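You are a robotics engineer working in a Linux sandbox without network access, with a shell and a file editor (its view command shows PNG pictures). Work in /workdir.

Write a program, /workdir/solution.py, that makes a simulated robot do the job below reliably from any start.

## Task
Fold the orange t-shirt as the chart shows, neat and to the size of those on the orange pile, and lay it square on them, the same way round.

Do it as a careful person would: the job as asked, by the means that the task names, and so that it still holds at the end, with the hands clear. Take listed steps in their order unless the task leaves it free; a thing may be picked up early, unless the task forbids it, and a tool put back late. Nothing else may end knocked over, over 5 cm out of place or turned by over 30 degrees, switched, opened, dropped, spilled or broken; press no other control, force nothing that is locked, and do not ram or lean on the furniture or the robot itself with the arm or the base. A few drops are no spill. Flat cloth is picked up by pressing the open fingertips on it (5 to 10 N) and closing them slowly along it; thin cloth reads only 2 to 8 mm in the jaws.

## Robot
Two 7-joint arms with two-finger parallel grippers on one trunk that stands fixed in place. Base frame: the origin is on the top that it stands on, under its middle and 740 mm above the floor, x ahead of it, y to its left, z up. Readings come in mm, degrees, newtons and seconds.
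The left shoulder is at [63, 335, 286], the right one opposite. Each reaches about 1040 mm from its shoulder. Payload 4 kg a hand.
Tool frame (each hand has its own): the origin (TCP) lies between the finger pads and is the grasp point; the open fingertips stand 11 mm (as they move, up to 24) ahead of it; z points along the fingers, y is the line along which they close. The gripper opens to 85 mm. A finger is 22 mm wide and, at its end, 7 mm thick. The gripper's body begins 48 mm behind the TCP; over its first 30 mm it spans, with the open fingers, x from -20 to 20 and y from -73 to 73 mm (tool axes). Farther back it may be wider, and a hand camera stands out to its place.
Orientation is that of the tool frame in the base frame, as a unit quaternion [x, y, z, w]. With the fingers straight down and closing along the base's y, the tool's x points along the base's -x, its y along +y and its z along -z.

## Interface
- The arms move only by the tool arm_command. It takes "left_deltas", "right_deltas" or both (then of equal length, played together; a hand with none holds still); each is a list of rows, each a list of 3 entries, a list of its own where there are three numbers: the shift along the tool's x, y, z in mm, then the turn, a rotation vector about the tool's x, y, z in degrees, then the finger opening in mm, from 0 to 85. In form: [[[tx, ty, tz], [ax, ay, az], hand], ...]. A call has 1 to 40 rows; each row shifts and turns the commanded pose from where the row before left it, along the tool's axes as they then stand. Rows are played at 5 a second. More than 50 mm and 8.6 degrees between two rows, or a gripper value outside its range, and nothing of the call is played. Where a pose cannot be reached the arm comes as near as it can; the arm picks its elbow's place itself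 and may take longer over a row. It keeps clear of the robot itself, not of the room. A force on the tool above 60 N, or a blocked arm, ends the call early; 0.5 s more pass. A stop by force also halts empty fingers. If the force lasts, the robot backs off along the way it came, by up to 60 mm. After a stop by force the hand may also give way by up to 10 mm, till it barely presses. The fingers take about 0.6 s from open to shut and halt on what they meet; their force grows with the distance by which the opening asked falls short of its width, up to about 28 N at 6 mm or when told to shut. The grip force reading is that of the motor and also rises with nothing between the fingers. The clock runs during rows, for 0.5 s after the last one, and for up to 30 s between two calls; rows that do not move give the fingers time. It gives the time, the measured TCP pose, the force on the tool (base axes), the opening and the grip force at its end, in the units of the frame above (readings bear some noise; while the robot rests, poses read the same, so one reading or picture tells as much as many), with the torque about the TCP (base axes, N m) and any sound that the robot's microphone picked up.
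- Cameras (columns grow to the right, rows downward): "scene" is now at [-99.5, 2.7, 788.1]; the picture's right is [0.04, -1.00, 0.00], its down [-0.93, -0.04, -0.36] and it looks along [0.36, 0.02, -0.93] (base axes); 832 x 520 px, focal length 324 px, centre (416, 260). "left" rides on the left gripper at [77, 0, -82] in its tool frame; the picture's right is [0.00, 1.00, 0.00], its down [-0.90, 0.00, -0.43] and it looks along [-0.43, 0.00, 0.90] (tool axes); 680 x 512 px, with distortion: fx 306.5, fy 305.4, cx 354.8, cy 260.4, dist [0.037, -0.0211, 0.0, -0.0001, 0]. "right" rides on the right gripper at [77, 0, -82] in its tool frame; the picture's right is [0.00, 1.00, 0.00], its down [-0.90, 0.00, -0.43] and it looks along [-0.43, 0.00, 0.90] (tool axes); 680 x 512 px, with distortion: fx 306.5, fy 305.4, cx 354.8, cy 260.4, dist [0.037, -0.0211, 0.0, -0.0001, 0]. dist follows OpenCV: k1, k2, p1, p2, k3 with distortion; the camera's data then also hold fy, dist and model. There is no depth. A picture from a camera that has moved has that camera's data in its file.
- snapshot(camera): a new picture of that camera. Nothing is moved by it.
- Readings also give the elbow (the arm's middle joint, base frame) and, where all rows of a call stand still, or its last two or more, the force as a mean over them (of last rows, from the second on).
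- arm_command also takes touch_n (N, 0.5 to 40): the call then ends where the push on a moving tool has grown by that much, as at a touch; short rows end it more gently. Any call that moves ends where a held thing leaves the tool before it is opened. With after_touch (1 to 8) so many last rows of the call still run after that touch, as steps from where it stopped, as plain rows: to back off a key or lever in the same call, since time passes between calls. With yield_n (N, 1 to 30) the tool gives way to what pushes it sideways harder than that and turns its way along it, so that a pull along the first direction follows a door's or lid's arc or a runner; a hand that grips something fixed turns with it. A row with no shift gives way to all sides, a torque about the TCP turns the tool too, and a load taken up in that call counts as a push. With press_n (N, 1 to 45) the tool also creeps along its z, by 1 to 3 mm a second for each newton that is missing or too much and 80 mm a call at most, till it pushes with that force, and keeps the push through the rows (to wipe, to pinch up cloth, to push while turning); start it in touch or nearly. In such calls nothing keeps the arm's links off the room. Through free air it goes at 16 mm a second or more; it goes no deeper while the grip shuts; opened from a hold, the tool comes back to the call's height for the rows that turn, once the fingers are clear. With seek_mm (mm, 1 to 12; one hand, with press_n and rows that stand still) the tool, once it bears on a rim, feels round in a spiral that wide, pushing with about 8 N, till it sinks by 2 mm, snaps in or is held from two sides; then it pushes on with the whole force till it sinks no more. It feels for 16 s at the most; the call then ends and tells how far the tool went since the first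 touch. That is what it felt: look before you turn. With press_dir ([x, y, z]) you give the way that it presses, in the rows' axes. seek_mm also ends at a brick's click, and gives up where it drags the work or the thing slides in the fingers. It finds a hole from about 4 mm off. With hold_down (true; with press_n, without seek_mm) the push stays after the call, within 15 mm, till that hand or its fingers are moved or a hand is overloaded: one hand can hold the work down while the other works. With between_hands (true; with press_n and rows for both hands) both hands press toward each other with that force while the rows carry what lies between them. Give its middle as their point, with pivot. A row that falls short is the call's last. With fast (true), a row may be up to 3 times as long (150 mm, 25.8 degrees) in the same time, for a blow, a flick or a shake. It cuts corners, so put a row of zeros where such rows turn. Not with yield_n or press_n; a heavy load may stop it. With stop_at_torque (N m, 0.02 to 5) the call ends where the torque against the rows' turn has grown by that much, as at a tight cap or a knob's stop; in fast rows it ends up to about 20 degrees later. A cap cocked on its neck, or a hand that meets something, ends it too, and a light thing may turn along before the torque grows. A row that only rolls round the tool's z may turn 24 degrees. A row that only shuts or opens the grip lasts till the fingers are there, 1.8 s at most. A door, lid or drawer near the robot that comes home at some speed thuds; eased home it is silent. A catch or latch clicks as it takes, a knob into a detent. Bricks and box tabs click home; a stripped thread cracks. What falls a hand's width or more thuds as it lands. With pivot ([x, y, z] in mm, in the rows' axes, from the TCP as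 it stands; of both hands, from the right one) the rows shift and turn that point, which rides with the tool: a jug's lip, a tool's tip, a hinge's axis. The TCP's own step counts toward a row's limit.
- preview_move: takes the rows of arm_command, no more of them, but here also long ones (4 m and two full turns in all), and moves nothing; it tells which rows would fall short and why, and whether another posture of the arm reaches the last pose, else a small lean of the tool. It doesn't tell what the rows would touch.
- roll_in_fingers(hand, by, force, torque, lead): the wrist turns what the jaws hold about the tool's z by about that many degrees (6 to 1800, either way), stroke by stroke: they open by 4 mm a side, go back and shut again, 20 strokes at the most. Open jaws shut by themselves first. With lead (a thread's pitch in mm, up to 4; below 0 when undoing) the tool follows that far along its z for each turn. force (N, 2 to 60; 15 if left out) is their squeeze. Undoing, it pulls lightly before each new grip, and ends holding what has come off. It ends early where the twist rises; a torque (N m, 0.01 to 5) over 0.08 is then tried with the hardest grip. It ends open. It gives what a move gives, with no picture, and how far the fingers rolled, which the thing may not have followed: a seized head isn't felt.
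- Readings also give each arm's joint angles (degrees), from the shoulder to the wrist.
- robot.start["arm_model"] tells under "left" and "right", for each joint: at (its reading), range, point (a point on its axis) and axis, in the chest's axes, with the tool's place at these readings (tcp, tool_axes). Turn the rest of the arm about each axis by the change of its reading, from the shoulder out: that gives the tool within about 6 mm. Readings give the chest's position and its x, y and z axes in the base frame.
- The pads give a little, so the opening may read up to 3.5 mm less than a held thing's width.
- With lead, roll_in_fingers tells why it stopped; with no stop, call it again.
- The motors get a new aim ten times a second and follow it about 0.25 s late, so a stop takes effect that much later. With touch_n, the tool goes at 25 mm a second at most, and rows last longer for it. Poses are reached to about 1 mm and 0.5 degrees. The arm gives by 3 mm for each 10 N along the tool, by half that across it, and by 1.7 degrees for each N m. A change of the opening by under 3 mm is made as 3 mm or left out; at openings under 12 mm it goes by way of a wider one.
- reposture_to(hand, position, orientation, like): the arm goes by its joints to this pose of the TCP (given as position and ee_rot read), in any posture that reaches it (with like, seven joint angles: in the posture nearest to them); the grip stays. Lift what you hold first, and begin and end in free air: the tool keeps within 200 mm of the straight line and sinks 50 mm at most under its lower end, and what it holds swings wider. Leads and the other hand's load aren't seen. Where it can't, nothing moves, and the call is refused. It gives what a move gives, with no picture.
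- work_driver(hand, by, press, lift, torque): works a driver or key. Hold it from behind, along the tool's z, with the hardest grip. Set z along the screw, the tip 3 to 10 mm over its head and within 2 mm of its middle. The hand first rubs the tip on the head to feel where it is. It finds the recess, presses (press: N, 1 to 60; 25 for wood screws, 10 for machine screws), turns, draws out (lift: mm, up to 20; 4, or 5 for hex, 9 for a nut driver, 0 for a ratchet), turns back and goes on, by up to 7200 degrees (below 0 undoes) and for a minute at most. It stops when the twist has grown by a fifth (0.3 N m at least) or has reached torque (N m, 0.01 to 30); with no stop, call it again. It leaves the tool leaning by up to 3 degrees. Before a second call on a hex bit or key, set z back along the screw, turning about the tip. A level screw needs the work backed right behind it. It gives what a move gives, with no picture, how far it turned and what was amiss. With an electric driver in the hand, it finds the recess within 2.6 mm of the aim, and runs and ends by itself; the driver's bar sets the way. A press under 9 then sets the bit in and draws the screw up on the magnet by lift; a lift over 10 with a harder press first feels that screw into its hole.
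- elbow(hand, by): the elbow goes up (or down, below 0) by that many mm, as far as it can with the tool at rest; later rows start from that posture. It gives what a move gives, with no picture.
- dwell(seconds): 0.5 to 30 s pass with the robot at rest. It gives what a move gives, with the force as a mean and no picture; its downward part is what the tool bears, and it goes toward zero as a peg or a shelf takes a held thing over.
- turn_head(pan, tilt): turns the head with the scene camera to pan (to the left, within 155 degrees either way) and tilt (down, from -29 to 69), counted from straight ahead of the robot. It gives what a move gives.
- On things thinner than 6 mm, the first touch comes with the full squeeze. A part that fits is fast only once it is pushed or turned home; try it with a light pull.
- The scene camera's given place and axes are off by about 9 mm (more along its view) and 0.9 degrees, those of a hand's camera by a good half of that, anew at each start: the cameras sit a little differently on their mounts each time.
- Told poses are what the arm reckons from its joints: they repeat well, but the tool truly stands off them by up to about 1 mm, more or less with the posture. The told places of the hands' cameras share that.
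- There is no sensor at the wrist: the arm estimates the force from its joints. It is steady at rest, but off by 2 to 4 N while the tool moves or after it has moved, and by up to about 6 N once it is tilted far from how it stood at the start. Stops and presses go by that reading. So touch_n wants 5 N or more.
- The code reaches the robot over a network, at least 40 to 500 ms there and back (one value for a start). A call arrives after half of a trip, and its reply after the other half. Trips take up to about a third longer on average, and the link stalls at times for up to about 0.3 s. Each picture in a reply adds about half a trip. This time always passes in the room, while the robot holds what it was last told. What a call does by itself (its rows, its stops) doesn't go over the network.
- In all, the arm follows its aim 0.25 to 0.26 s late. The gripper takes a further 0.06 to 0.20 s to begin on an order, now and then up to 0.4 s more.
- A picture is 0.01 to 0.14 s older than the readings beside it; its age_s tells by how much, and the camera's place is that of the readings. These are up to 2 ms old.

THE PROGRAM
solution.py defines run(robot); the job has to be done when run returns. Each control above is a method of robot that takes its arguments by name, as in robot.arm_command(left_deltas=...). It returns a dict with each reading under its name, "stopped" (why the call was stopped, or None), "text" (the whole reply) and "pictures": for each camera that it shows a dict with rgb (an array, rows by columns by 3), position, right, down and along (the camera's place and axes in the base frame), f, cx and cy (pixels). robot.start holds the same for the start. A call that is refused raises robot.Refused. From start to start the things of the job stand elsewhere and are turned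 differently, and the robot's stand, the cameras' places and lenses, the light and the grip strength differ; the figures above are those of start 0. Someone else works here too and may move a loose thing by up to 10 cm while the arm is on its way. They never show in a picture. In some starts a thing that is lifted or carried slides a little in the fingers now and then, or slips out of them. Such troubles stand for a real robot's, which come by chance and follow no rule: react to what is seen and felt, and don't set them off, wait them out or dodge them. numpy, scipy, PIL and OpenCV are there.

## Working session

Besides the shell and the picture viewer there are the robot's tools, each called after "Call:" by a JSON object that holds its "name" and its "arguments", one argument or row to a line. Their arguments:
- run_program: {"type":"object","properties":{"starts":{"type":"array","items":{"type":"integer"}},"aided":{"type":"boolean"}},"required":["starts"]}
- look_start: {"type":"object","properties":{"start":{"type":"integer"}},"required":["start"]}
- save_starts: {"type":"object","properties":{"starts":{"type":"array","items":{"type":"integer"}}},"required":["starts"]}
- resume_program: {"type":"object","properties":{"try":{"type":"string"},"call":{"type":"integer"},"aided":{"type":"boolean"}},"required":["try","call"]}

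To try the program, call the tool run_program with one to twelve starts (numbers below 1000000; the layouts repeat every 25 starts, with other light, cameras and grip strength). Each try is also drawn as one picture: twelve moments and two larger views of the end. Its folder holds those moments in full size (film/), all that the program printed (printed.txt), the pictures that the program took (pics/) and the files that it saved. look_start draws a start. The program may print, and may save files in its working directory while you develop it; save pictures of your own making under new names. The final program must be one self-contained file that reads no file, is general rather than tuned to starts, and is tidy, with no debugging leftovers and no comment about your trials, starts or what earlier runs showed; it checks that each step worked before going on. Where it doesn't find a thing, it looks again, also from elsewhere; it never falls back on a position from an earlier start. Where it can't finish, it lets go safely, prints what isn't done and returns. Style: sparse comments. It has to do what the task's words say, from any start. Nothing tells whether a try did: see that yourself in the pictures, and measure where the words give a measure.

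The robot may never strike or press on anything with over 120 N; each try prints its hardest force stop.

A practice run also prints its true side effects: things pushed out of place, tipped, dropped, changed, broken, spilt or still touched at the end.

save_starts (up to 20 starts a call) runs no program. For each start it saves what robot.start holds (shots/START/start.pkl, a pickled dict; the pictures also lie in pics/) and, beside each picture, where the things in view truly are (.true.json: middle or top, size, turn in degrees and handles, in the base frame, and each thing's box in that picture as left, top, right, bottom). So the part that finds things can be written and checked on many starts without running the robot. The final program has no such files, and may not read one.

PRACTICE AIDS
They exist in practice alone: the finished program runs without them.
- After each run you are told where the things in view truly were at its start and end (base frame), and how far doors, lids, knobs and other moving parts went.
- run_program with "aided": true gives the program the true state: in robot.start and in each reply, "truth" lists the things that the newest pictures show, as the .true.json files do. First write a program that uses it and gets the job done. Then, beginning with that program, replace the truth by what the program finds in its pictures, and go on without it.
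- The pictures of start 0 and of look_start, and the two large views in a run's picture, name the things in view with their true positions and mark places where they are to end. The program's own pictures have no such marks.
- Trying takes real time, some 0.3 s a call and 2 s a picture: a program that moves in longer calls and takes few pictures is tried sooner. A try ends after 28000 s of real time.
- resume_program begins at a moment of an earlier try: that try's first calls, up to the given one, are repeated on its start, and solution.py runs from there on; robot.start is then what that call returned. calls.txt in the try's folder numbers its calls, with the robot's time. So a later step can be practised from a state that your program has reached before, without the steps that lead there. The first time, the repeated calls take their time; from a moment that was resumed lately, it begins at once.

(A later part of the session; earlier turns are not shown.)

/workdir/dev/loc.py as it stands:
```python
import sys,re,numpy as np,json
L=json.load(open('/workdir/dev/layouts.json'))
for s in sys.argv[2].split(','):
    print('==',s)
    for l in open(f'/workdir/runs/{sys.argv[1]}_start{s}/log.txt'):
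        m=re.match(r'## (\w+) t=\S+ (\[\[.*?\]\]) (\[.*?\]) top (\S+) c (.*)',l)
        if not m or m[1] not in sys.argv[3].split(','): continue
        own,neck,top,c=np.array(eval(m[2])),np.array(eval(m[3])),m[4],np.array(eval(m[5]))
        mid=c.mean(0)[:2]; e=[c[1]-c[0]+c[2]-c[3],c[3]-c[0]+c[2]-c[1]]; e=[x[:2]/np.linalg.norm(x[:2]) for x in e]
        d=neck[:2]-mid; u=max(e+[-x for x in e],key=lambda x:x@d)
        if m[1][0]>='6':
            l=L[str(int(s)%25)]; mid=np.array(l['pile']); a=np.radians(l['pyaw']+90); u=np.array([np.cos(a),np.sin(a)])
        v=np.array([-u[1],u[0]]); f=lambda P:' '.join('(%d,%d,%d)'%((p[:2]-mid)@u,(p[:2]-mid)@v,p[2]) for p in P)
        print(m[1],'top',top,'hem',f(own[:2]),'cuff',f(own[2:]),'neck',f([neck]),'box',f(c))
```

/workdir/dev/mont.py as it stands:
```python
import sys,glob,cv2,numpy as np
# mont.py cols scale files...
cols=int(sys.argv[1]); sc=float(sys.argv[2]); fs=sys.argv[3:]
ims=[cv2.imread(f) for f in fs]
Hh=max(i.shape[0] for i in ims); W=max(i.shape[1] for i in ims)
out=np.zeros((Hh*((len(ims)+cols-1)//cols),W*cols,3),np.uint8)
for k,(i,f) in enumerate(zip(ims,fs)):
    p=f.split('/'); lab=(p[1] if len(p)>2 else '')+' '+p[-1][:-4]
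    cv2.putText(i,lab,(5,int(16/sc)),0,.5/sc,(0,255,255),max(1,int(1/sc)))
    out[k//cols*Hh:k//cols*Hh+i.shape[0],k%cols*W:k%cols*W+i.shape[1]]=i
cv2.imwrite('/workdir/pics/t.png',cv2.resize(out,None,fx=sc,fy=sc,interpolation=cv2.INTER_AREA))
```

Call:
{"name": "run_program", "arguments": {
  "starts": [2,0,17,4,13,9,3,8,7,20,16,1],
  "aided": true
}}

```text
start 2: the program ran to its end; ended at 240 s after 81 calls; force stops 2, the hardest at 73 N; side effects: none; picture: runs/014_start2/film.png
truly, at the start (base frame, mm): orange t-shirt middle [177.0, -177.0, 23.0], its own corners (two of the hem, then the upper outer ends) [[353.0, -46.0, 2.0], [296.0, -369.0, 2.0], [77.0, -212.0, 1.0], [79.0, -128.0, 1.0]], the middle of its top edge [113.0, -197.0, 35.0], 37% lying open; folded orange t-shirt middle [225.0, -543.0, 31.0], turned 103.0 degrees; folded orange t-shirt middle [225.0, -553.0, 10.0], turned 100.0 degrees
truly, at the end (base frame, mm): orange t-shirt middle [284.0, -468.0, 31.0], its own corners (two of the hem, then the upper outer ends) [[112.0, -614.0, 64.0], [100.0, -508.0, 65.0], [288.0, -368.0, 9.0], [380.0, -407.0, 25.0]], the middle of its top edge [411.0, -332.0, 2.0], 45% lying open; folded orange t-shirt middle [225.0, -543.0, 31.0], turned 103.0 degrees; folded orange t-shirt middle [225.0, -553.0, 10.0], turned 100.0 degrees

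start 0: the program ran to its end; ended at 260 s after 74 calls; force stops 0; side effects: none; picture: runs/014_start0/film.png
truly, at the start (base frame, mm): orange t-shirt middle [66.0, -145.0, 23.0], its own corners (two of the hem, then the upper outer ends) [[191.0, 34.0, 2.0], [239.0, -290.0, 2.0], [-18.0, -210.0, 1.0], [-43.0, -130.0, 1.0]], the middle of its top edge [12.0, -184.0, 34.0], 38% lying open; folded orange t-shirt middle [114.0, -535.0, 31.0], turned 108.0 degrees; folded orange t-shirt middle [116.0, -544.0, 10.0], turned 105.0 degrees
truly, at the end (base frame, mm): orange t-shirt middle [278.0, -488.0, 19.0], its own corners (two of the hem, then the upper outer ends) [[223.0, -626.0, 52.0], [228.0, -418.0, 58.0], [318.0, -409.0, 16.0], [327.0, -409.0, 24.0]], the middle of its top edge [392.0, -373.0, -28.0], 36% lying open; folded orange t-shirt middle [114.0, -535.0, 31.0], turned 108.0 degrees; folded orange t-shirt middle [116.0, -544.0, 10.0], turned 105.0 degrees
Not done: the cloth slipped or a hand fell short

start 17: the program ran to its end; ended at 261 s after 81 calls; force stops 0; side effects: none; picture: runs/014_start17/film.png
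truly, at the start (base frame, mm): orange t-shirt middle [309.0, -244.0, 23.0], its own corners (two of the hem, then the upper outer ends) [[245.0, -35.0, 2.0], [530.0, -197.0, 2.0], [309.0, -351.0, 1.0], [230.0, -321.0, 1.0]], the middle of its top edge [307.0, -311.0, 35.0], 38% lying open; folding chart middle [197.0, -613.0, 133.0], turned 133.0 degrees; folded orange t-shirt middle [623.0, -531.0, 31.0], turned 141.0 degrees; folded orange t-shirt middle [628.0, -536.0, 10.0], turned 138.0 degrees
truly, at the end (base frame, mm): orange t-shirt middle [698.0, -504.0, 46.0], its own corners (two of the hem, then the upper outer ends) [[665.0, -382.0, 47.0], [541.0, -461.0, 12.0], [760.0, -536.0, 70.0], [714.0, -569.0, 59.0]], the middle of its top edge [769.0, -608.0, 2.0], 32% lying open; folding chart middle [197.0, -613.0, 133.0], turned 133.0 degrees; folded orange t-shirt middle [623.0, -531.0, 31.0], turned 141.0 degrees; folded orange t-shirt middle [628.0, -536.0, 10.0], turned 138.0 degrees

start 4: the program ran to its end; ended at 252 s after 80 calls; force stops 0; side effects: none; picture: runs/014_start4/film.png
truly, at the start (base frame, mm): orange t-shirt middle [153.0, -183.0, 23.0], its own corners (two of the hem, then the upper outer ends) [[317.0, -39.0, 2.0], [286.0, -365.0, 2.0], [55.0, -226.0, 1.0], [50.0, -142.0, 1.0]], the middle of its top edge [90.0, -208.0, 35.0], 38% lying open; folded orange t-shirt middle [148.0, -612.0, 31.0], turned 115.0 degrees; folded orange t-shirt middle [151.0, -615.0, 10.0], turned 112.0 degrees
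truly, at the end (base frame, mm): orange t-shirt middle [176.0, -576.0, 59.0], its own corners (two of the hem, then the upper outer ends) [[109.0, -655.0, 80.0], [281.0, -589.0, 98.0], [136.0, -588.0, 85.0], [235.0, -534.0, 59.0]], the middle of its top edge [89.0, -501.0, 49.0], 25% lying open; folded orange t-shirt middle [148.0, -612.0, 31.0], turned 115.0 degrees; folded orange t-shirt middle [151.0, -615.0, 10.0], turned 112.0 degrees

start 13: the program ran to its end; ended at 273 s after 70 calls; force stops 0; side effects: none; picture: runs/014_start13/film.png
truly, at the start (base frame, mm): orange t-shirt middle [163.0, -154.0, 23.0], its own corners (two of the hem, then the upper outer ends) [[293.0, 21.0, 2.0], [332.0, -305.0, 2.0], [77.0, -217.0, 1.0], [55.0, -136.0, 1.0]], the middle of its top edge [108.0, -192.0, 35.0], 38% lying open; folded orange t-shirt middle [215.0, -557.0, 31.0], turned 109.0 degrees; folded orange t-shirt middle [217.0, -565.0, 10.0], turned 106.0 degrees
truly, at the end (base frame, mm): orange t-shirt middle [352.0, -476.0, 30.0], its own corners (two of the hem, then the upper outer ends) [[439.0, -610.0, -1.0], [405.0, -426.0, 18.0], [360.0, -392.0, 58.0], [366.0, -496.0, 11.0]], the middle of its top edge [343.0, -358.0, 13.0], 25% lying open; folded orange t-shirt middle [215.0, -557.0, 31.0], turned 109.0 degrees; folded orange t-shirt middle [217.0, -565.0, 10.0], turned 106.0 degrees
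Not done: the cloth slipped or a hand fell short

start 9: the program ran to its end; ended at 259 s after 76 calls; force stops 0; side effects: none; picture: runs/014_start9/film.png
truly, at the start (base frame, mm): orange t-shirt middle [82.0, -166.0, 23.0], its own corners (two of the hem, then the upper outer ends) [[221.0, 3.0, 2.0], [243.0, -324.0, 2.0], [-7.0, -224.0, 1.0], [-25.0, -142.0, 1.0]], the middle of its top edge [25.0, -201.0, 35.0], 38% lying open; folded orange t-shirt middle [149.0, -533.0, 31.0], turned 78.0 degrees; folded orange t-shirt middle [151.0, -532.0, 10.0], turned 76.0 degrees
truly, at the end (base frame, mm): orange t-shirt middle [215.0, -499.0, 41.0], its own corners (two of the hem, then the upper outer ends) [[303.0, -369.0, 10.0], [376.0, -375.0, 24.0], [153.0, -422.0, 35.0], [183.0, -557.0, 47.0]], the middle of its top edge [32.0, -524.0, 43.0], 38% lying open; folded orange t-shirt middle [149.0, -533.0, 31.0], turned 78.0 degrees; folded orange t-shirt middle [151.0, -532.0, 10.0], turned 76.0 degrees

start 3: the program ran to its end; ended at 252 s after 79 calls; force stops 0; side effects: none; picture: runs/014_start3/film.png
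truly, at the start (base frame, mm): orange t-shirt middle [182.0, -159.0, 23.0], its own corners (two of the hem, then the upper outer ends) [[156.0, 58.0, 2.0], [407.0, -152.0, 2.0], [162.0, -264.0, 1.0], [90.0, -221.0, 1.0]], the middle of its top edge [167.0, -225.0, 35.0], 38% lying open; folded orange t-shirt middle [473.0, -360.0, 31.0], turned 125.0 degrees; folded orange t-shirt middle [472.0, -357.0, 10.0], turned 122.0 degrees
truly, at the end (base frame, mm): orange t-shirt middle [463.0, -376.0, 56.0], its own corners (two of the hem, then the upper outer ends) [[372.0, -469.0, 40.0], [368.0, -413.0, 59.0], [478.0, -418.0, 47.0], [493.0, -379.0, 50.0]], the middle of its top edge [410.0, -394.0, 77.0], 25% lying open; folded orange t-shirt middle [473.0, -360.0, 31.0], turned 125.0 degrees; folded orange t-shirt middle [472.0, -357.0, 10.0], turned 122.0 degrees

start 8: the program ran to its end; ended at 230 s after 75 calls; force stops 0; side effects: none; picture: runs/014_start8/film.png
truly, at the start (base frame, mm): orange t-shirt middle [333.0, -274.0, 23.0], its own corners (two of the hem, then the upper outer ends) [[307.0, -57.0, 2.0], [559.0, -266.0, 2.0], [314.0, -379.0, 1.0], [242.0, -335.0, 1.0]], the middle of its top edge [319.0, -339.0, 35.0], 38% lying open; folded orange t-shirt middle [589.0, -475.0, 31.0], turned 134.0 degrees; folded orange t-shirt middle [592.0, -475.0, 10.0], turned 131.0 degrees; folding chart middle [161.0, -632.0, 133.0], turned 144.0 degrees
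truly, at the end (base frame, mm): orange t-shirt middle [555.0, -498.0, 58.0], its own corners (two of the hem, then the upper outer ends) [[516.0, -567.0, 55.0], [442.0, -458.0, 69.0], [583.0, -560.0, 42.0], [613.0, -557.0, 42.0]], the middle of its top edge [581.0, -522.0, 72.0], 22% lying open; folding chart middle [161.0, -632.0, 133.0], turned 144.0 degrees; folded orange t-shirt middle [589.0, -475.0, 31.0], turned 134.0 degrees; folded orange t-shirt middle [592.0, -475.0, 10.0], turned 131.0 degrees

start 7: the program ran to its end; ended at 284 s after 79 calls; force stops 0; side effects: none; picture: runs/014_start7/film.png
truly, at the start (base frame, mm): orange t-shirt middle [116.0, -187.0, 23.0], its own corners (two of the hem, then the upper outer ends) [[260.0, -23.0, 2.0], [272.0, -350.0, 2.0], [25.0, -243.0, 1.0], [9.0, -161.0, 1.0]], the middle of its top edge [58.0, -221.0, 35.0], 38% lying open; folded orange t-shirt middle [210.0, -549.0, 31.0], turned 69.0 degrees; folded orange t-shirt middle [211.0, -555.0, 10.0], turned 67.0 degrees
truly, at the end (base frame, mm): orange t-shirt middle [235.0, -474.0, 38.0], its own corners (two of the hem, then the upper outer ends) [[108.0, -546.0, 52.0], [208.0, -423.0, 62.0], [260.0, -413.0, 15.0], [265.0, -394.0, 26.0]], the middle of its top edge [194.0, -383.0, 2.0], 32% lying open; folded orange t-shirt middle [210.0, -549.0, 31.0], turned 69.0 degrees; folded orange t-shirt middle [211.0, -555.0, 10.0], turned 67.0 degrees

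start 20: the program ran to its end; ended at 259 s after 83 calls; force stops 0; side effects: none; picture: runs/014_start20/film.png
truly, at the start (base frame, mm): orange t-shirt middle [61.0, -161.0, 23.0], its own corners (two of the hem, then the upper outer ends) [[209.0, 0.0, 2.0], [213.0, -328.0, 2.0], [-31.0, -215.0, 1.0], [-45.0, -132.0, 1.0]], the middle of its top edge [2.0, -193.0, 35.0], 38% lying open; folded orange t-shirt middle [124.0, -547.0, 31.0], turned 94.0 degrees; folded orange t-shirt middle [124.0, -553.0, 10.0], turned 91.0 degrees
truly, at the end (base frame, mm): orange t-shirt middle [150.0, -509.0, 44.0], its own corners (two of the hem, then the upper outer ends) [[38.0, -718.0, 4.0], [94.0, -486.0, 68.0], [171.0, -490.0, 85.0], [283.0, -474.0, 2.0]], the middle of its top edge [119.0, -400.0, 45.0], 41% lying open; folded orange t-shirt middle [124.0, -547.0, 31.0], turned 94.0 degrees; folded orange t-shirt middle [124.0, -553.0, 10.0], turned 91.0 degrees

start 16: the program ran to its end; ended at 146 s after 49 calls; force stops 0; side effects: race tee is still touched; picture: runs/014_start16/film.png
truly, at the start (base frame, mm): orange t-shirt middle [154.0, -105.0, 23.0], its own corners (two of the hem, then the upper outer ends) [[233.0, 99.0, 2.0], [356.0, -205.0, 2.0], [87.0, -188.0, 1.0], [44.0, -116.0, 1.0]], the middle of its top edge [110.0, -156.0, 35.0], 38% lying open; folded orange t-shirt middle [498.0, -345.0, 31.0], turned 137.0 degrees; folded orange t-shirt middle [503.0, -346.0, 10.0], turned 135.0 degrees
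truly, at the end (base frame, mm): orange t-shirt middle [179.0, -13.0, 6.0], its own corners (two of the hem, then the upper outer ends) [[-29.0, 147.0, 12.0], [163.0, 281.0, 10.0], [447.0, 19.0, 6.0], [187.0, -122.0, 29.0]], the middle of its top edge [274.0, -209.0, 2.0], 75% lying open; folded orange t-shirt middle [498.0, -345.0, 31.0], turned 137.0 degrees; folded orange t-shirt middle [503.0, -346.0, 10.0], turned 135.0 degrees
Not done: an edge of the shirt is not where it should be

start 1: the program ran to its end; ended at 255 s after 77 calls; force stops 0; side effects: none; picture: runs/014_start1/film.png
truly, at the start (base frame, mm): orange t-shirt middle [284.0, -190.0, 23.0], its own corners (two of the hem, then the upper outer ends) [[253.0, 26.0, 2.0], [509.0, -178.0, 2.0], [267.0, -296.0, 1.0], [194.0, -254.0, 1.0]], the middle of its top edge [271.0, -256.0, 34.0], 38% lying open; folded orange t-shirt middle [573.0, -408.0, 31.0], turned 156.0 degrees; folded orange t-shirt middle [579.0, -411.0, 10.0], turned 153.0 degrees; folding chart middle [47.0, -558.0, 133.0], turned 138.0 degrees
truly, at the end (base frame, mm): orange t-shirt middle [591.0, -341.0, 40.0], its own corners (two of the hem, then the upper outer ends) [[581.0, -506.0, 75.0], [437.0, -453.0, 70.0], [617.0, -290.0, 53.0], [671.0, -327.0, 73.0]], the middle of its top edge [709.0, -241.0, 2.0], 44% lying open; folded orange t-shirt middle [573.0, -408.0, 31.0], turned 156.0 degrees; folded orange t-shirt middle [579.0, -411.0, 10.0], turned 153.0 degrees; folding chart middle [47.0, -558.0, 133.0], turned 138.0 degrees
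```

```bash
cd /workdir && python3 dev/grid.py 014 2,0,4,13,9,7 flat,drag,half,strip,lift,pack,end 0.5 1 '(20,460,60,500)' && cp pics/t.png pics/t1.png && python3 dev/grid.py 014 20,17,3,8,16,1 flat,drag,half,strip,lift,pack,end 0.5 1 '(0,440,60,560)'; grep -h -E 'survey|  hem err|pile err' runs/014_start*/log.txt | cut -c1-200
```

```text
survey hand right [4.7, 0.6, 0.2, 0.0, 0.1, -0.1] scene [-4.4, -5.0, -7.0, 0.8, -0.5, -0.2] top 36.6 pile [115,-534] -163.2 [235,209] [-39,6] edge -386 179.8 clutter [[-269,-111],[-279,-214],[-278,-31
   hem err [[3,3],[2,1]]
   pile err [-1,-1] -1.2
survey hand right [0.3, 2.9, 1.5, -0.3, 0.1, 0.0] scene [4.9, 2.1, 22.1, -1.0, 0.3, 0.2] top 36.6 pile [573,-407] -115.2 [230,205] [-38,6] edge -334 -135.4 clutter [[-69,-458],[81,-618],[6,-536],[9,-5
   hem err [[3,-1],[-1,2]]
   pile err [-1,0] -1.2
survey hand right [3.9, -1.2, -0.2, 0.1, 0.3, 0.1] scene [-0.6, -1.5, -7.9, 0.3, 0.1, -0.5] top 36.6 pile [216,-555] -161.8 [231,206] [-39,5] edge -431 179.9 clutter [[-184,-267],[-181,-163],[-177,51]
   hem err [[0,-1],[0,3]]
   pile err [-2,-1] -0.8
survey hand right [2.6, 1.7, 1.4, -0.1, 0.0, -0.0] scene [-2.3, -2.1, -24.7, 0.5, -0.0, 0.0] top 35.8 pile [498,-345] -134.0 [236,210] [-39,6] edge -334 -135.4 clutter [[38,-632],[-32,-556],[-174,-404
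   hem err [[2,0],[0,-2]]
   pile err [0,0] -1.0
survey hand right [2.0, -1.0, -0.3, 0.1, 0.0, -0.0] scene [-9.1, 0.6, -13.2, 0.1, -0.3, 2.3] top 36.2 pile [622,-530] -130.9 [230,205] [-39,5] edge -333 -135.4 clutter [] 0
   hem err [[4,0],[-3,-1]]
   pile err [0,-2] -1.9
survey hand right [5.2, 0.2, 0.1, -0.0, 0.4, 0.1] scene [1.6, 1.8, -2.8, -0.2, 0.2, 0.6] top 35.1 pile [224,-543] -168.2 [231,206] [-39,6] edge -430 179.9 clutter [[-209,-398],[-223,-295],[-239,-193],
   hem err [[0,-3],[2,2]]
   pile err [1,-1] -1.2
survey hand right [-2.5, -0.1, 0.2, 0.0, -0.4, -0.1] scene [-1.6, -0.9, -10.1, 0.1, -0.0, 0.1] top 35.1 pile [123,-547] -177.3 [230,204] [-38,5] edge -379 179.7 clutter [[-266,-347],[-261,-245],[-257,
   hem err [[1,-4],[1,3]]
   pile err [1,0] -1.3
survey hand right [-2.1, 5.5, 2.0, -0.5, -0.3, -0.1] scene [-0.8, -4.8, 7.6, 0.5, -0.2, 0.1] top 36.4 pile [472,-361] -146.1 [227,204] [-39,5] edge -331 -135.2 clutter [[-21,-550],[-93,-477],[-166,-40
   hem err [[4,-2],[-1,3]]
   pile err [2,0] -1.1
survey hand right [3.8, -0.4, 0.2, 0.0, 0.1, -0.0] scene [4.2, -0.2, 20.8, -0.1, 0.2, 0.1] top 36.3 pile [147,-612] -156.0 [226,200] [-38,5] edge -426 -180.0 clutter [[-152,-279],[-152,-177],[-153,-76
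   hem err [[0,-6],[1,5]]
   pile err [1,-1] -1.0
survey hand right [-0.3, 0.1, 0.2, 0.0, 0.0, 0.0] scene [0.9, -1.9, -3.4, 0.3, 0.2, 0.8] top 35.2 pile [210,-549] 158.2 [236,211] [-39,5] edge -432 179.7 clutter [[-210,-537],[-212,-444],[-218,-345],[
   hem err [[2,-1],[0,-2]]
   pile err [0,0] -0.8
survey hand right [-0.6, -0.9, -0.8, 0.0, 0.2, 0.1] scene [-4.2, 2.3, -18.9, 0.5, -0.1, -0.4] top 36.5 pile [588,-474] -136.3 [235,209] [-40,6] edge -331 -134.8 clutter [[39,-554]] 1
   hem err [[-2,1],[1,2]]
   pile err [0,-2] -0.3
survey hand right [-3.9, -0.9, 0.0, 0.1, -0.2, -0.0] scene [-0.8, -0.3, -2.9, 0.0, -0.1, 0.5] top 36.0 pile [149,-532] 167.5 [229,205] [-39,5] edge -379 -179.9 clutter [[-226,-348],[-219,-244],[-211,-
   hem err [[1,-4],[0,2]]
   pile err [1,-1] -0.5
```

View /workdir/pics/t1.png

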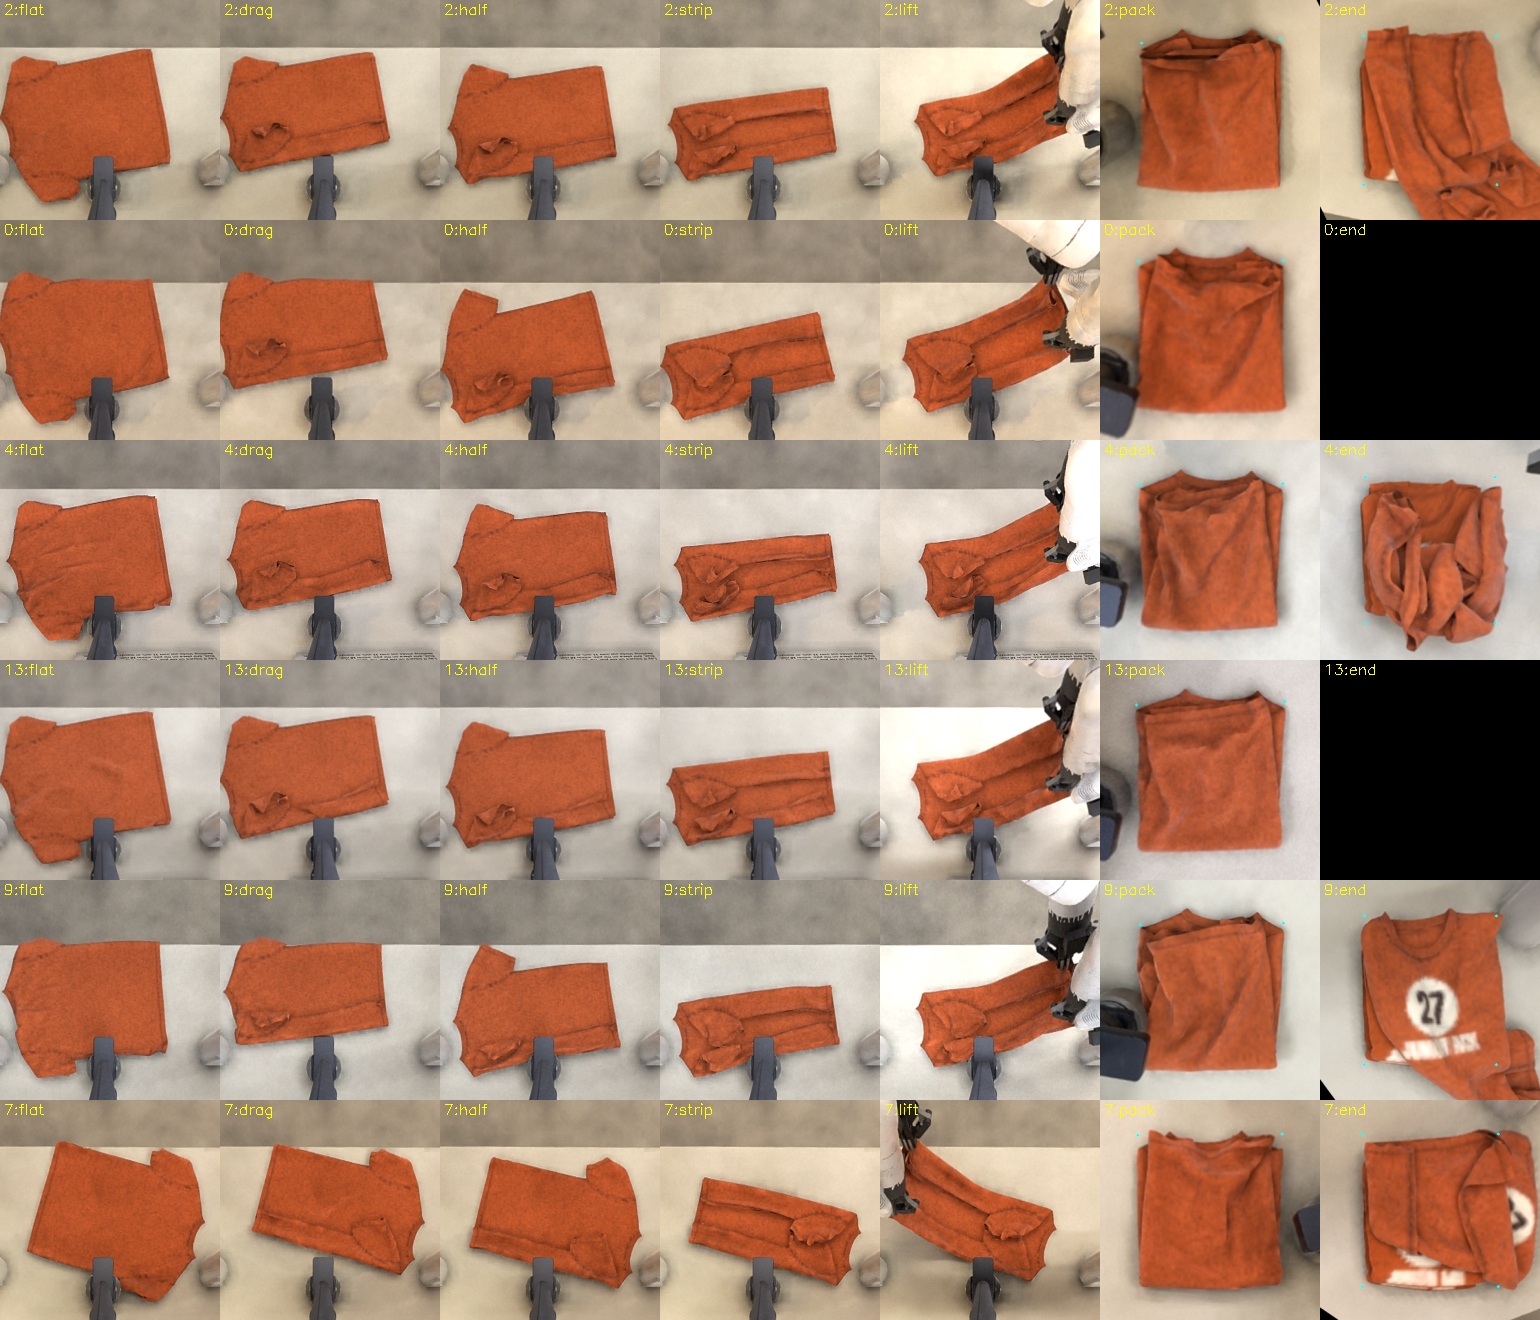

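View /workdir/pics/t.png

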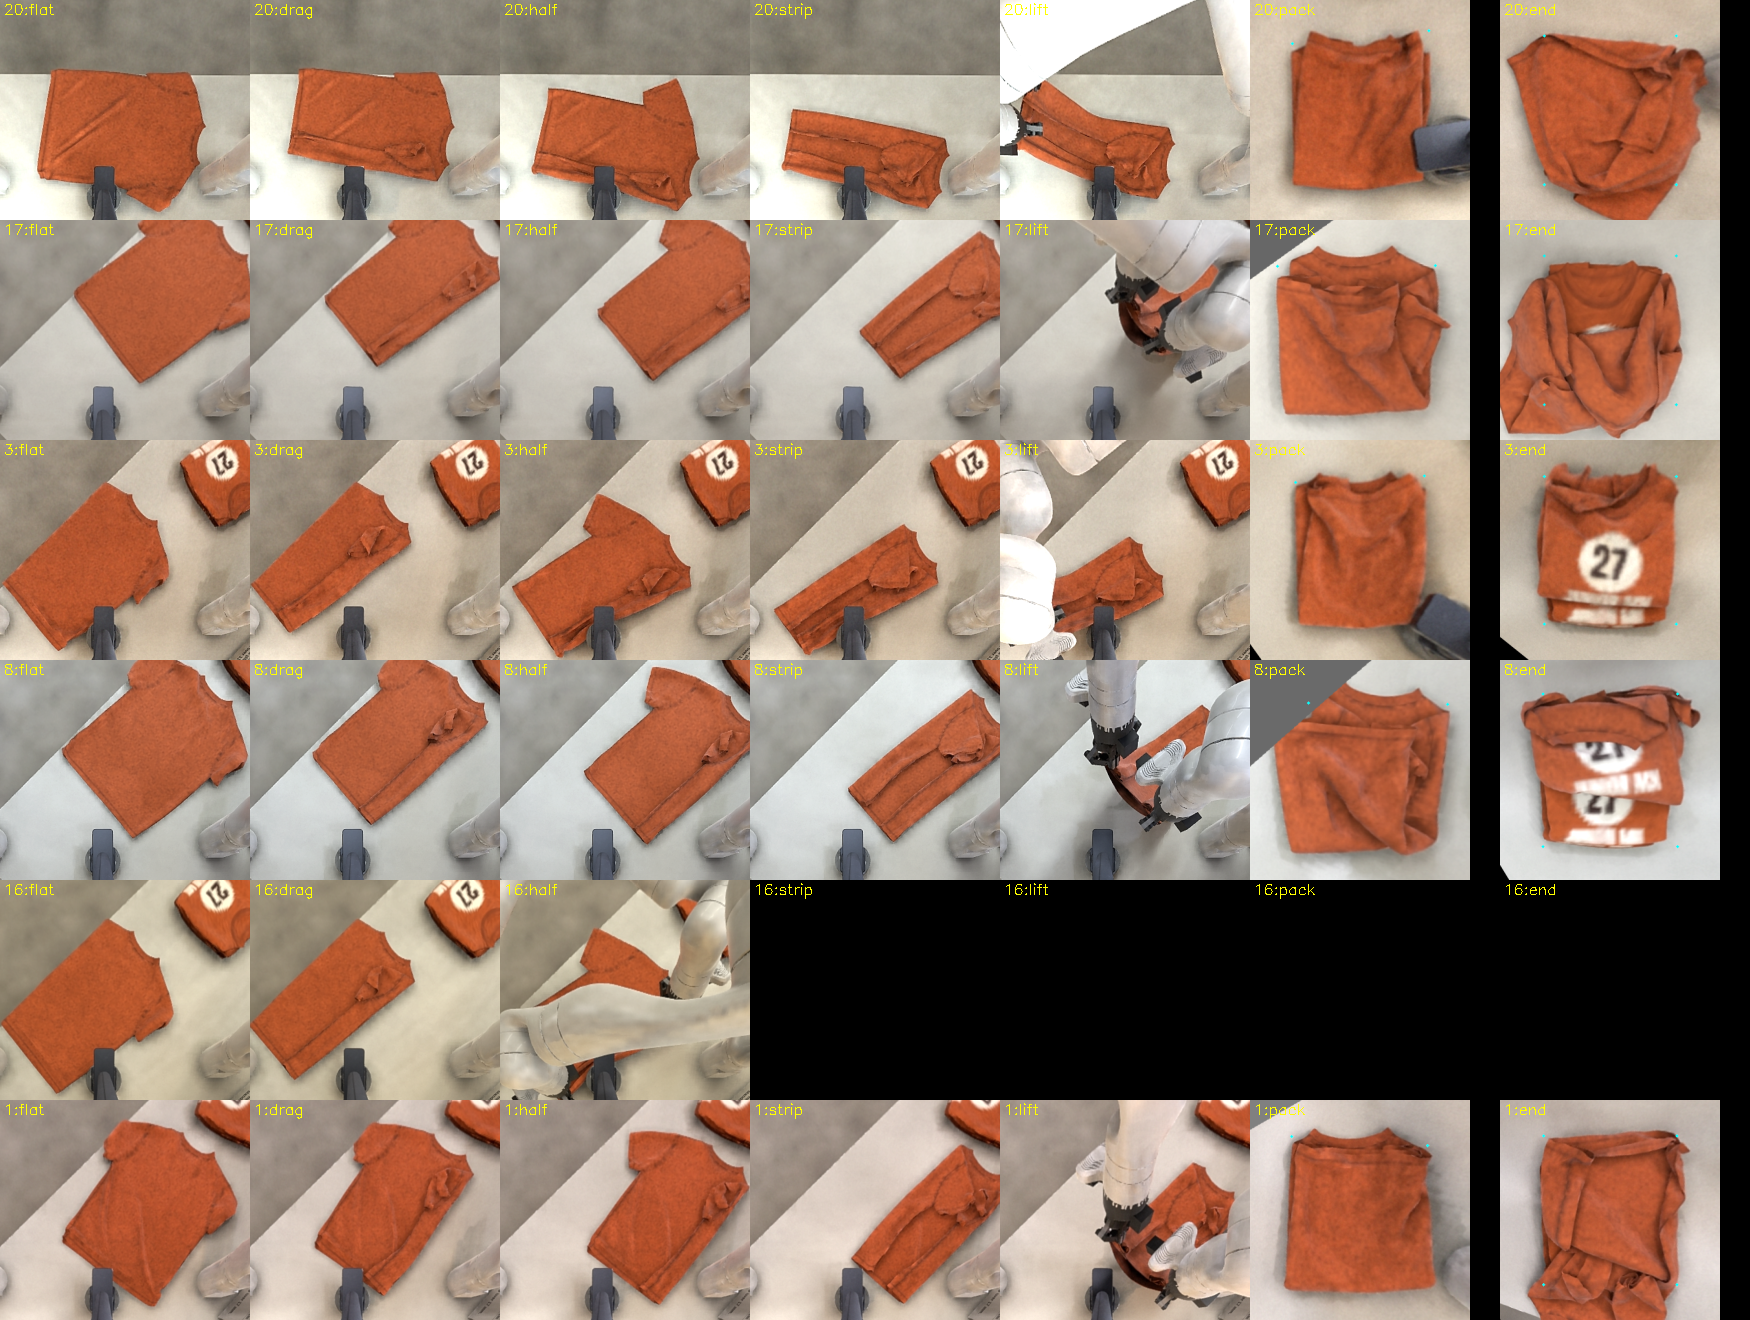

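```bash
cd /workdir && for s in 2 0 4 17 13 9 3 8 7 20 1; do echo "== $s"; awk '/^pack/{f=1} f' runs/014_start$s/log.txt | grep -v -E '^(##|   hold)' | head -7 | sed -e 's/ e[0-9]*\/[0-9]*//g' | cut -c1-140 | sed -n '1p;4,7p'; done; tail -2 runs/011_start2/log.txt | cut -c1-60;  for s in 2 16 7; do grep '^t=' runs/014_start$s/log.txt | awk '{printf "%s/%s ",$1,$2}' | sed 's/[tr]=//g' | cut -c1-900; echo; done
```

```text
== 2
pack [168,72] 102 [248,217] [[110,-108],[104,106]]
t=199.3 r=2028  | l [77,147,62,202,19,8] F[2,0,-1] w48.0 | r [233,187,58,192,0,0] F[-1,-3,-1] w48.0
   plan strain 8 row 2/2 L near at [77,149,15,202,19,7,233,186,11,192,0,0]
t=200.4 r=2048  | l [77,149,15,202,18,7] F[0,-1,0] w48.0 | r [234,185,11,192,0,0] F[0,0,1] w48.0
t=207.8 r=2369  | r [233,185,9,192,0,0] F[-1,0,7] w6.4 | l [79,149,11,202,18,7] F[1,-2,7] w7.2
== 0
pack [127,99] 106 [252,228] [[108,-113],[107,111]]
t=214.9 r=2758  | l [178,216,15,186,-20,-2] F[1,1,1] w48.0 | r [15,166,11,196,0,0] F[1,0,3] w48.4
t=223.3 r=2846  | l [175,215,10,186,-20,-3] F[1,1,7] w3.6 | r [15,167,7,196,0,0] F[1,1,7] w4.0
t=231.9 r=2930  | l [262,-573,275,97,-8,-52] F[2,3,4] w2.8 | r [213,-413,279,102,14,-34] F[1,2,3] w3.6
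   plan strain 98 row 5/19 R axis at [242,-577,216,97,-11,-49,193,-417,216,105,18,-14]
== 4
pack [160,67] 101 [243,215] [[103,-112],[102,109]]
t=204.4 r=2133  | l [63,146,15,201,19,7] F[0,-1,1] w40.3 | r [235,177,11,191,0,0] F[-1,0,0] w39.7
t=212.2 r=2421  | r [236,177,6,191,0,0] F[-1,-2,7] w3.1 | l [66,146,8,201,19,7] F[0,-1,8] w2.8
t=221.4 r=2578  | l [235,-452,278,130,6,-26] F[0,1,-1] w2.5 | r [310,-619,278,117,0,0] F[-1,1,-1] w1.6
   !! [-94,-58,-127,29,-50,77,-13] [-16,12,42,96,-9,74,-3] [235,-452,278,130,6,-26,310,-619,278,117,0,0] ['left hand out of reach, approache
== 17
pack [360,-295] -53 [255,252] [[100,-116],[99,128]]
t=207.3 r=2052  | l [388,435,323,196,-1,-2] F[0,0,1] w48.8 | r [336,-422,100,37,0,0] F[2,1,0] w48.1
t=212.9 r=2060  | l [487,-308,77,47,-20,-26] F[0,0,0] w48.4 | r [336,-422,58,37,0,0] F[2,1,-1] w48.1
   !! [42,85,-49,2,17,90,88] [-2,23,21,133,-18,26,-105] [487,-308,77,47,-20,-26,336,-422,58,37,0,0] ['left hand out of reach, approached as 
   plan strain 40 row 1/1 L far at [490,-309,64,47,-22,-23,336,-422,58,37,0,0]
== 13
pack [162,79] 101 [245,225] [[106,-115],[101,114]]
t=234.0 r=2282  | l [42,142,61,112,-5,11] F[2,0,1] w43.6 | r [249,178,58,282,0,0] F[0,-1,1] w44.5
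   plan strain 9 row 2/2 L ball/cap (4, 5) at [42,142,13,111,-4,11,249,178,11,281,0,0]
t=235.3 r=2297  | l [42,141,13,111,-4,11] F[1,2,0] w43.6 | r [250,178,11,281,0,0] F[1,-1,2] w44.5
t=243.8 r=2509  | r [248,179,6,281,0,0] F[-1,-2,7] w1.6 | l [43,142,9,111,-4,11] F[3,1,7] w5.9
== 9
pack [134,73] 100 [245,216] [[104,-113],[101,108]]
t=213.8 r=2687  | l [22,138,59,110,-3,8] F[0,1,1] w44.4 | r [222,168,58,280,0,0] F[2,0,-2] w44.1
   plan strain 13 row 2/2 L ball/cap (4, 5) at [21,138,13,110,-3,8,221,168,11,280,0,0]
t=214.9 r=2708  | l [22,138,13,110,-3,7] F[2,1,1] w44.4 | r [221,168,11,280,0,0] F[2,-1,0] w44.4
t=224.2 r=2849  | r [219,169,7,280,0,0] F[-1,-1,7] w4.3 | l [22,138,8,110,-3,7] F[2,3,8] w4.3
== 3
pack [168,-43] -58 [235,197] [[115,-99],[105,100]]
t=211.7 r=2525  | l [286,-62,11,122,0,0] F[-2,0,0] w44.6 | r [146,-173,15,132,13,-15] F[1,-3,1] w44.6
t=219.9 r=2699  | r [148,-174,10,131,13,-15] F[0,-1,8] w5.0 | l [286,-64,8,121,0,0] F[-2,2,7] w5.3
t=227.7 r=2799  | l [538,-206,277,214,10,-11] F[-1,1,1] w4.3 | r [645,-345,280,224,0,0] F[-2,0,-1] w4.3
t=232.1 r=2850  | l [357,-330,59,214,12,-18] F[-2,0,2] w4.3 | r [457,-474,60,223,-12,18] F[0,3,2] w4.3
== 8
pack [332,-247] -51 [255,254] [[102,-135],[104,80]]
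t=191.1 r=1899  | l [436,-263,11,129,0,0] F[-1,-1,0] w43.7 | r [279,-381,11,139,-3,2] F[1,1,1] w43.9
t=200.5 r=2235  | r [280,-380,5,139,-3,3] F[-1,0,7] w4.8 | l [435,-265,6,129,0,-1] F[0,-1,6] w6.7
t=207.9 r=2478  | l [646,-322,277,223,27,-29] F[0,2,0] w6.0 | r [775,-468,278,234,15,-3] F[-2,0,-1] w4.3
t=212.1 r=2545  | l [484,-477,62,223,22,-31] F[0,3,4] w6.0 | r [616,-619,59,234,-9,13] F[-1,2,0] w4.1
== 7
pack [160,-81] -107 [241,223] [[118,-111],[116,112]]
t=226.3 r=2180  | l [221,-201,58,38,0,0] F[1,1,2] w50.3 | r [49,-159,61,128,7,-10] F[1,0,0] w50.0
   plan strain 18 row 2/2 R roll at [220,-202,11,38,0,0,47,-157,13,128,7,-10]
t=227.6 r=2197  | l [219,-203,11,37,0,0] F[2,1,1] w50.3 | r [46,-155,13,128,7,-10] F[-1,-3,0] w50.0
t=239.5 r=2521  | r [47,-156,9,128,7,-10] F[3,-2,3] w4.1 | l [219,-202,7,37,0,0] F[-4,2,7] w4.4
== 20
pack [123,-87] -99 [240,210] [[123,-106],[103,105]]
t=203.9 r=2592  | l [197,-184,59,46,0,0] F[-1,0,0] w50.3 | r [26,-183,61,136,14,-14] F[0,-1,0] w50.3
   plan strain 30 row 2/2 R roll at [196,-185,11,46,0,0,27,-183,15,136,14,-14]
t=205.7 r=2612  | l [195,-186,10,46,0,0] F[0,2,0] w50.3 | r [27,-183,15,136,14,-14] F[0,0,0] w50.3
t=213.1 r=2764  | r [29,-186,10,135,14,-14] F[2,1,8] w4.3 | l [192,-186,8,46,0,0] F[-4,2,7] w5.1
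== 1
pack [261,-270] -43 [250,222] [[100,-104],[114,106]]
t=214.6 r=1928  | l [392,-282,15,92,0,-16] F[1,0,0] w50.5 | r [254,-388,13,172,-8,1] F[-2,1,2] w50.5
t=223.0 r=2280  | r [254,-387,10,172,-8,1] F[0,2,7] w5.3 | l [390,-289,10,92,1,-17] F[-3,-2,8] w6.3
t=229.7 r=2459  | l [570,-242,276,199,14,-16] F[2,0,1] w3.6 | r [708,-333,277,280,3,-2] F[-2,0,0] w3.3
t=234.9 r=2536  | l [472,-448,60,200,30,-20] F[1,-3,1] w3.6 | r [618,-522,60,280,-7,21] F[0,2,3] w3.3
chest axes: [[1.0, 0.0, 0.0], [0.0, 1.0, 0.0], [0.0, 0.0, 1.
head pan, tilt: [-27.2, 65.6]
6.0/10 15.3/26 20.5/37 24.5/46 30.1/57 41.1/90 42.1/108 49.7/329 56.1/461 62.6/589 64.0/611 68.5/679 77.0/768 78.7/785 90.7/956 93.3/997 94.3/1016 95.6/1035 103.5/1065 112.0/1076 113.7/1097 117.3/1181 118.5/1211 119.9/1240 124.6/1266 130.5/1279 131.5/1286 138.7/1449 141.8/1508 143.2/1529 144.4/1544 148.3/1569 163.4/1591 164.6/1595 172.6/1718 175.2/1773 181.6/1918 182.9/1941 183.8/1959 185.4/1986 188.3/2003 190.4/2007 191.6/2009 199.3/2028 200.4/2048 207.8/2369 215.2/2527 219.6/2591 220.6/2604 221.8/2620 227.6/2639 230.2/2644 232.0/2647 

6.0/10 14.1/25 19.3/35 22.8/44 28.2/55 38.6/80 39.8/92 48.5/277 54.5/378 59.9/461 61.2/482 66.4/520 79.7/540 82.0/545 82.9/554 89.9/687 92.4/727 93.4/737 94.6/747 100.0/760 111.2/775 112.3/781 115.9/842 117.6/880 119.5/912 120.9/929 122.6/951 124.9/984 125.7/994 134.8/1129 

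6.2/9 18.8/31 25.6/44 30.8/55 37.2/67 50.4/97 51.9/115 60.3/344 66.3/461 71.8/563 73.5/591 78.9/663 88.6/772 90.0/786 98.1/897 100.9/947 102.1/965 103.6/981 112.0/1001 122.4/1017 123.8/1023 132.5/1221 134.0/1275 135.8/1305 140.4/1333 147.0/1349 148.3/1357 155.8/1517 159.6/1575 161.3/1597 162.9/1617 167.5/1632 183.9/1656 185.2/1661 193.3/1852 196.3/1917 201.9/2023 203.7/2078 205.3/2136 210.9/2158 226.3/2180 227.6/2197 239.5/2521 247.5/2627 253.7/2730 255.8/2754 257.1/2767 259.5/2789 260.8/2790 266.3/2798 270.9/2809 274.9/2816 
```

```bash
cd /workdir && python3 dev/mont.py 4 0.55 runs/014_start{2,9,3,8}/o_hang_h.png runs/014_start{2,9,3,8}/o_hang_s.png runs/014_start{2,9,3,8}/o_side.png; python3 dev/loc.py 014 2,0,4,17,13,9,3,8,7,20,1 pack | cut -c1-200
```

```text
== 2
pack top 50.0 hem (-122,-723,8) (-36,-725,7) cuff (-7,-621,9) (-105,-642,23) neck (-90,-723,2) box (-192,-709,5) (28,-709,10) (29,-503,17) (-185,-493,9)
== 0
pack top 42.0 hem (-270,-698,7) (-160,-713,7) cuff (-172,-613,15) (-177,-620,22) neck (-212,-708,2) box (-322,-691,7) (-99,-698,3) (-95,-489,17) (-317,-486,21)
== 4
pack top 51.0 hem (-343,-707,8) (-269,-695,7) cuff (-234,-643,21) (-308,-624,20) neck (-332,-716,2) box (-428,-678,2) (-211,-732,6) (-175,-522,14) (-373,-474,11)
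== 17
pack top 51.0 hem (-1,-273,10) (-68,-253,13) cuff (21,-352,14) (98,-365,26) neck (3,-237,2) box (48,-483,18) (118,-284,4) (-95,-221,10) (-161,-449,16)
== 13
pack top 47.0 hem (-192,-724,8) (-129,-719,9) cuff (-75,-658,12) (-154,-619,21) neck (-188,-724,2) box (-285,-696,8) (-55,-725,4) (-40,-517,14) (-250,-492,14)
== 9
pack top 48.0 hem (167,-699,4) (212,-659,8) cuff (249,-591,23) (166,-593,15) neck (167,-696,2) box (70,-717,9) (279,-638,9) (193,-443,19) (9,-529,36)
== 3
pack top 44.0 hem (114,-325,8) (48,-320,5) cuff (128,-416,10) (96,-446,19) neck (69,-323,2) box (133,-550,19) (177,-342,10) (-24,-324,5) (-32,-542,18)
== 8
pack top 59.0 hem (59,-275,7) (-35,-258,15) cuff (105,-332,25) (123,-350,19) neck (71,-231,2) box (113,-459,25) (172,-267,9) (-97,-256,17) (-89,-454,15)
== 7
pack top 43.0 hem (241,-305,6) (170,-313,4) cuff (208,-426,24) (188,-402,10) neck (201,-311,2) box (331,-520,15) (315,-314,2) (98,-329,5) (121,-543,19)
== 20
pack top 49.0 hem (23,-357,5) (-27,-349,4) cuff (17,-448,19) (22,-440,17) neck (-14,-355,2) box (35,-586,30) (93,-391,2) (-116,-344,8) (-157,-549,24)
== 1
pack top 46.0 hem (92,-268,14) (-2,-237,7) cuff (39,-347,27) (73,-365,20) neck (25,-231,2) box (-148,-411,19) (62,-483,18) (125,-281,2) (-62,-208,14)
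```

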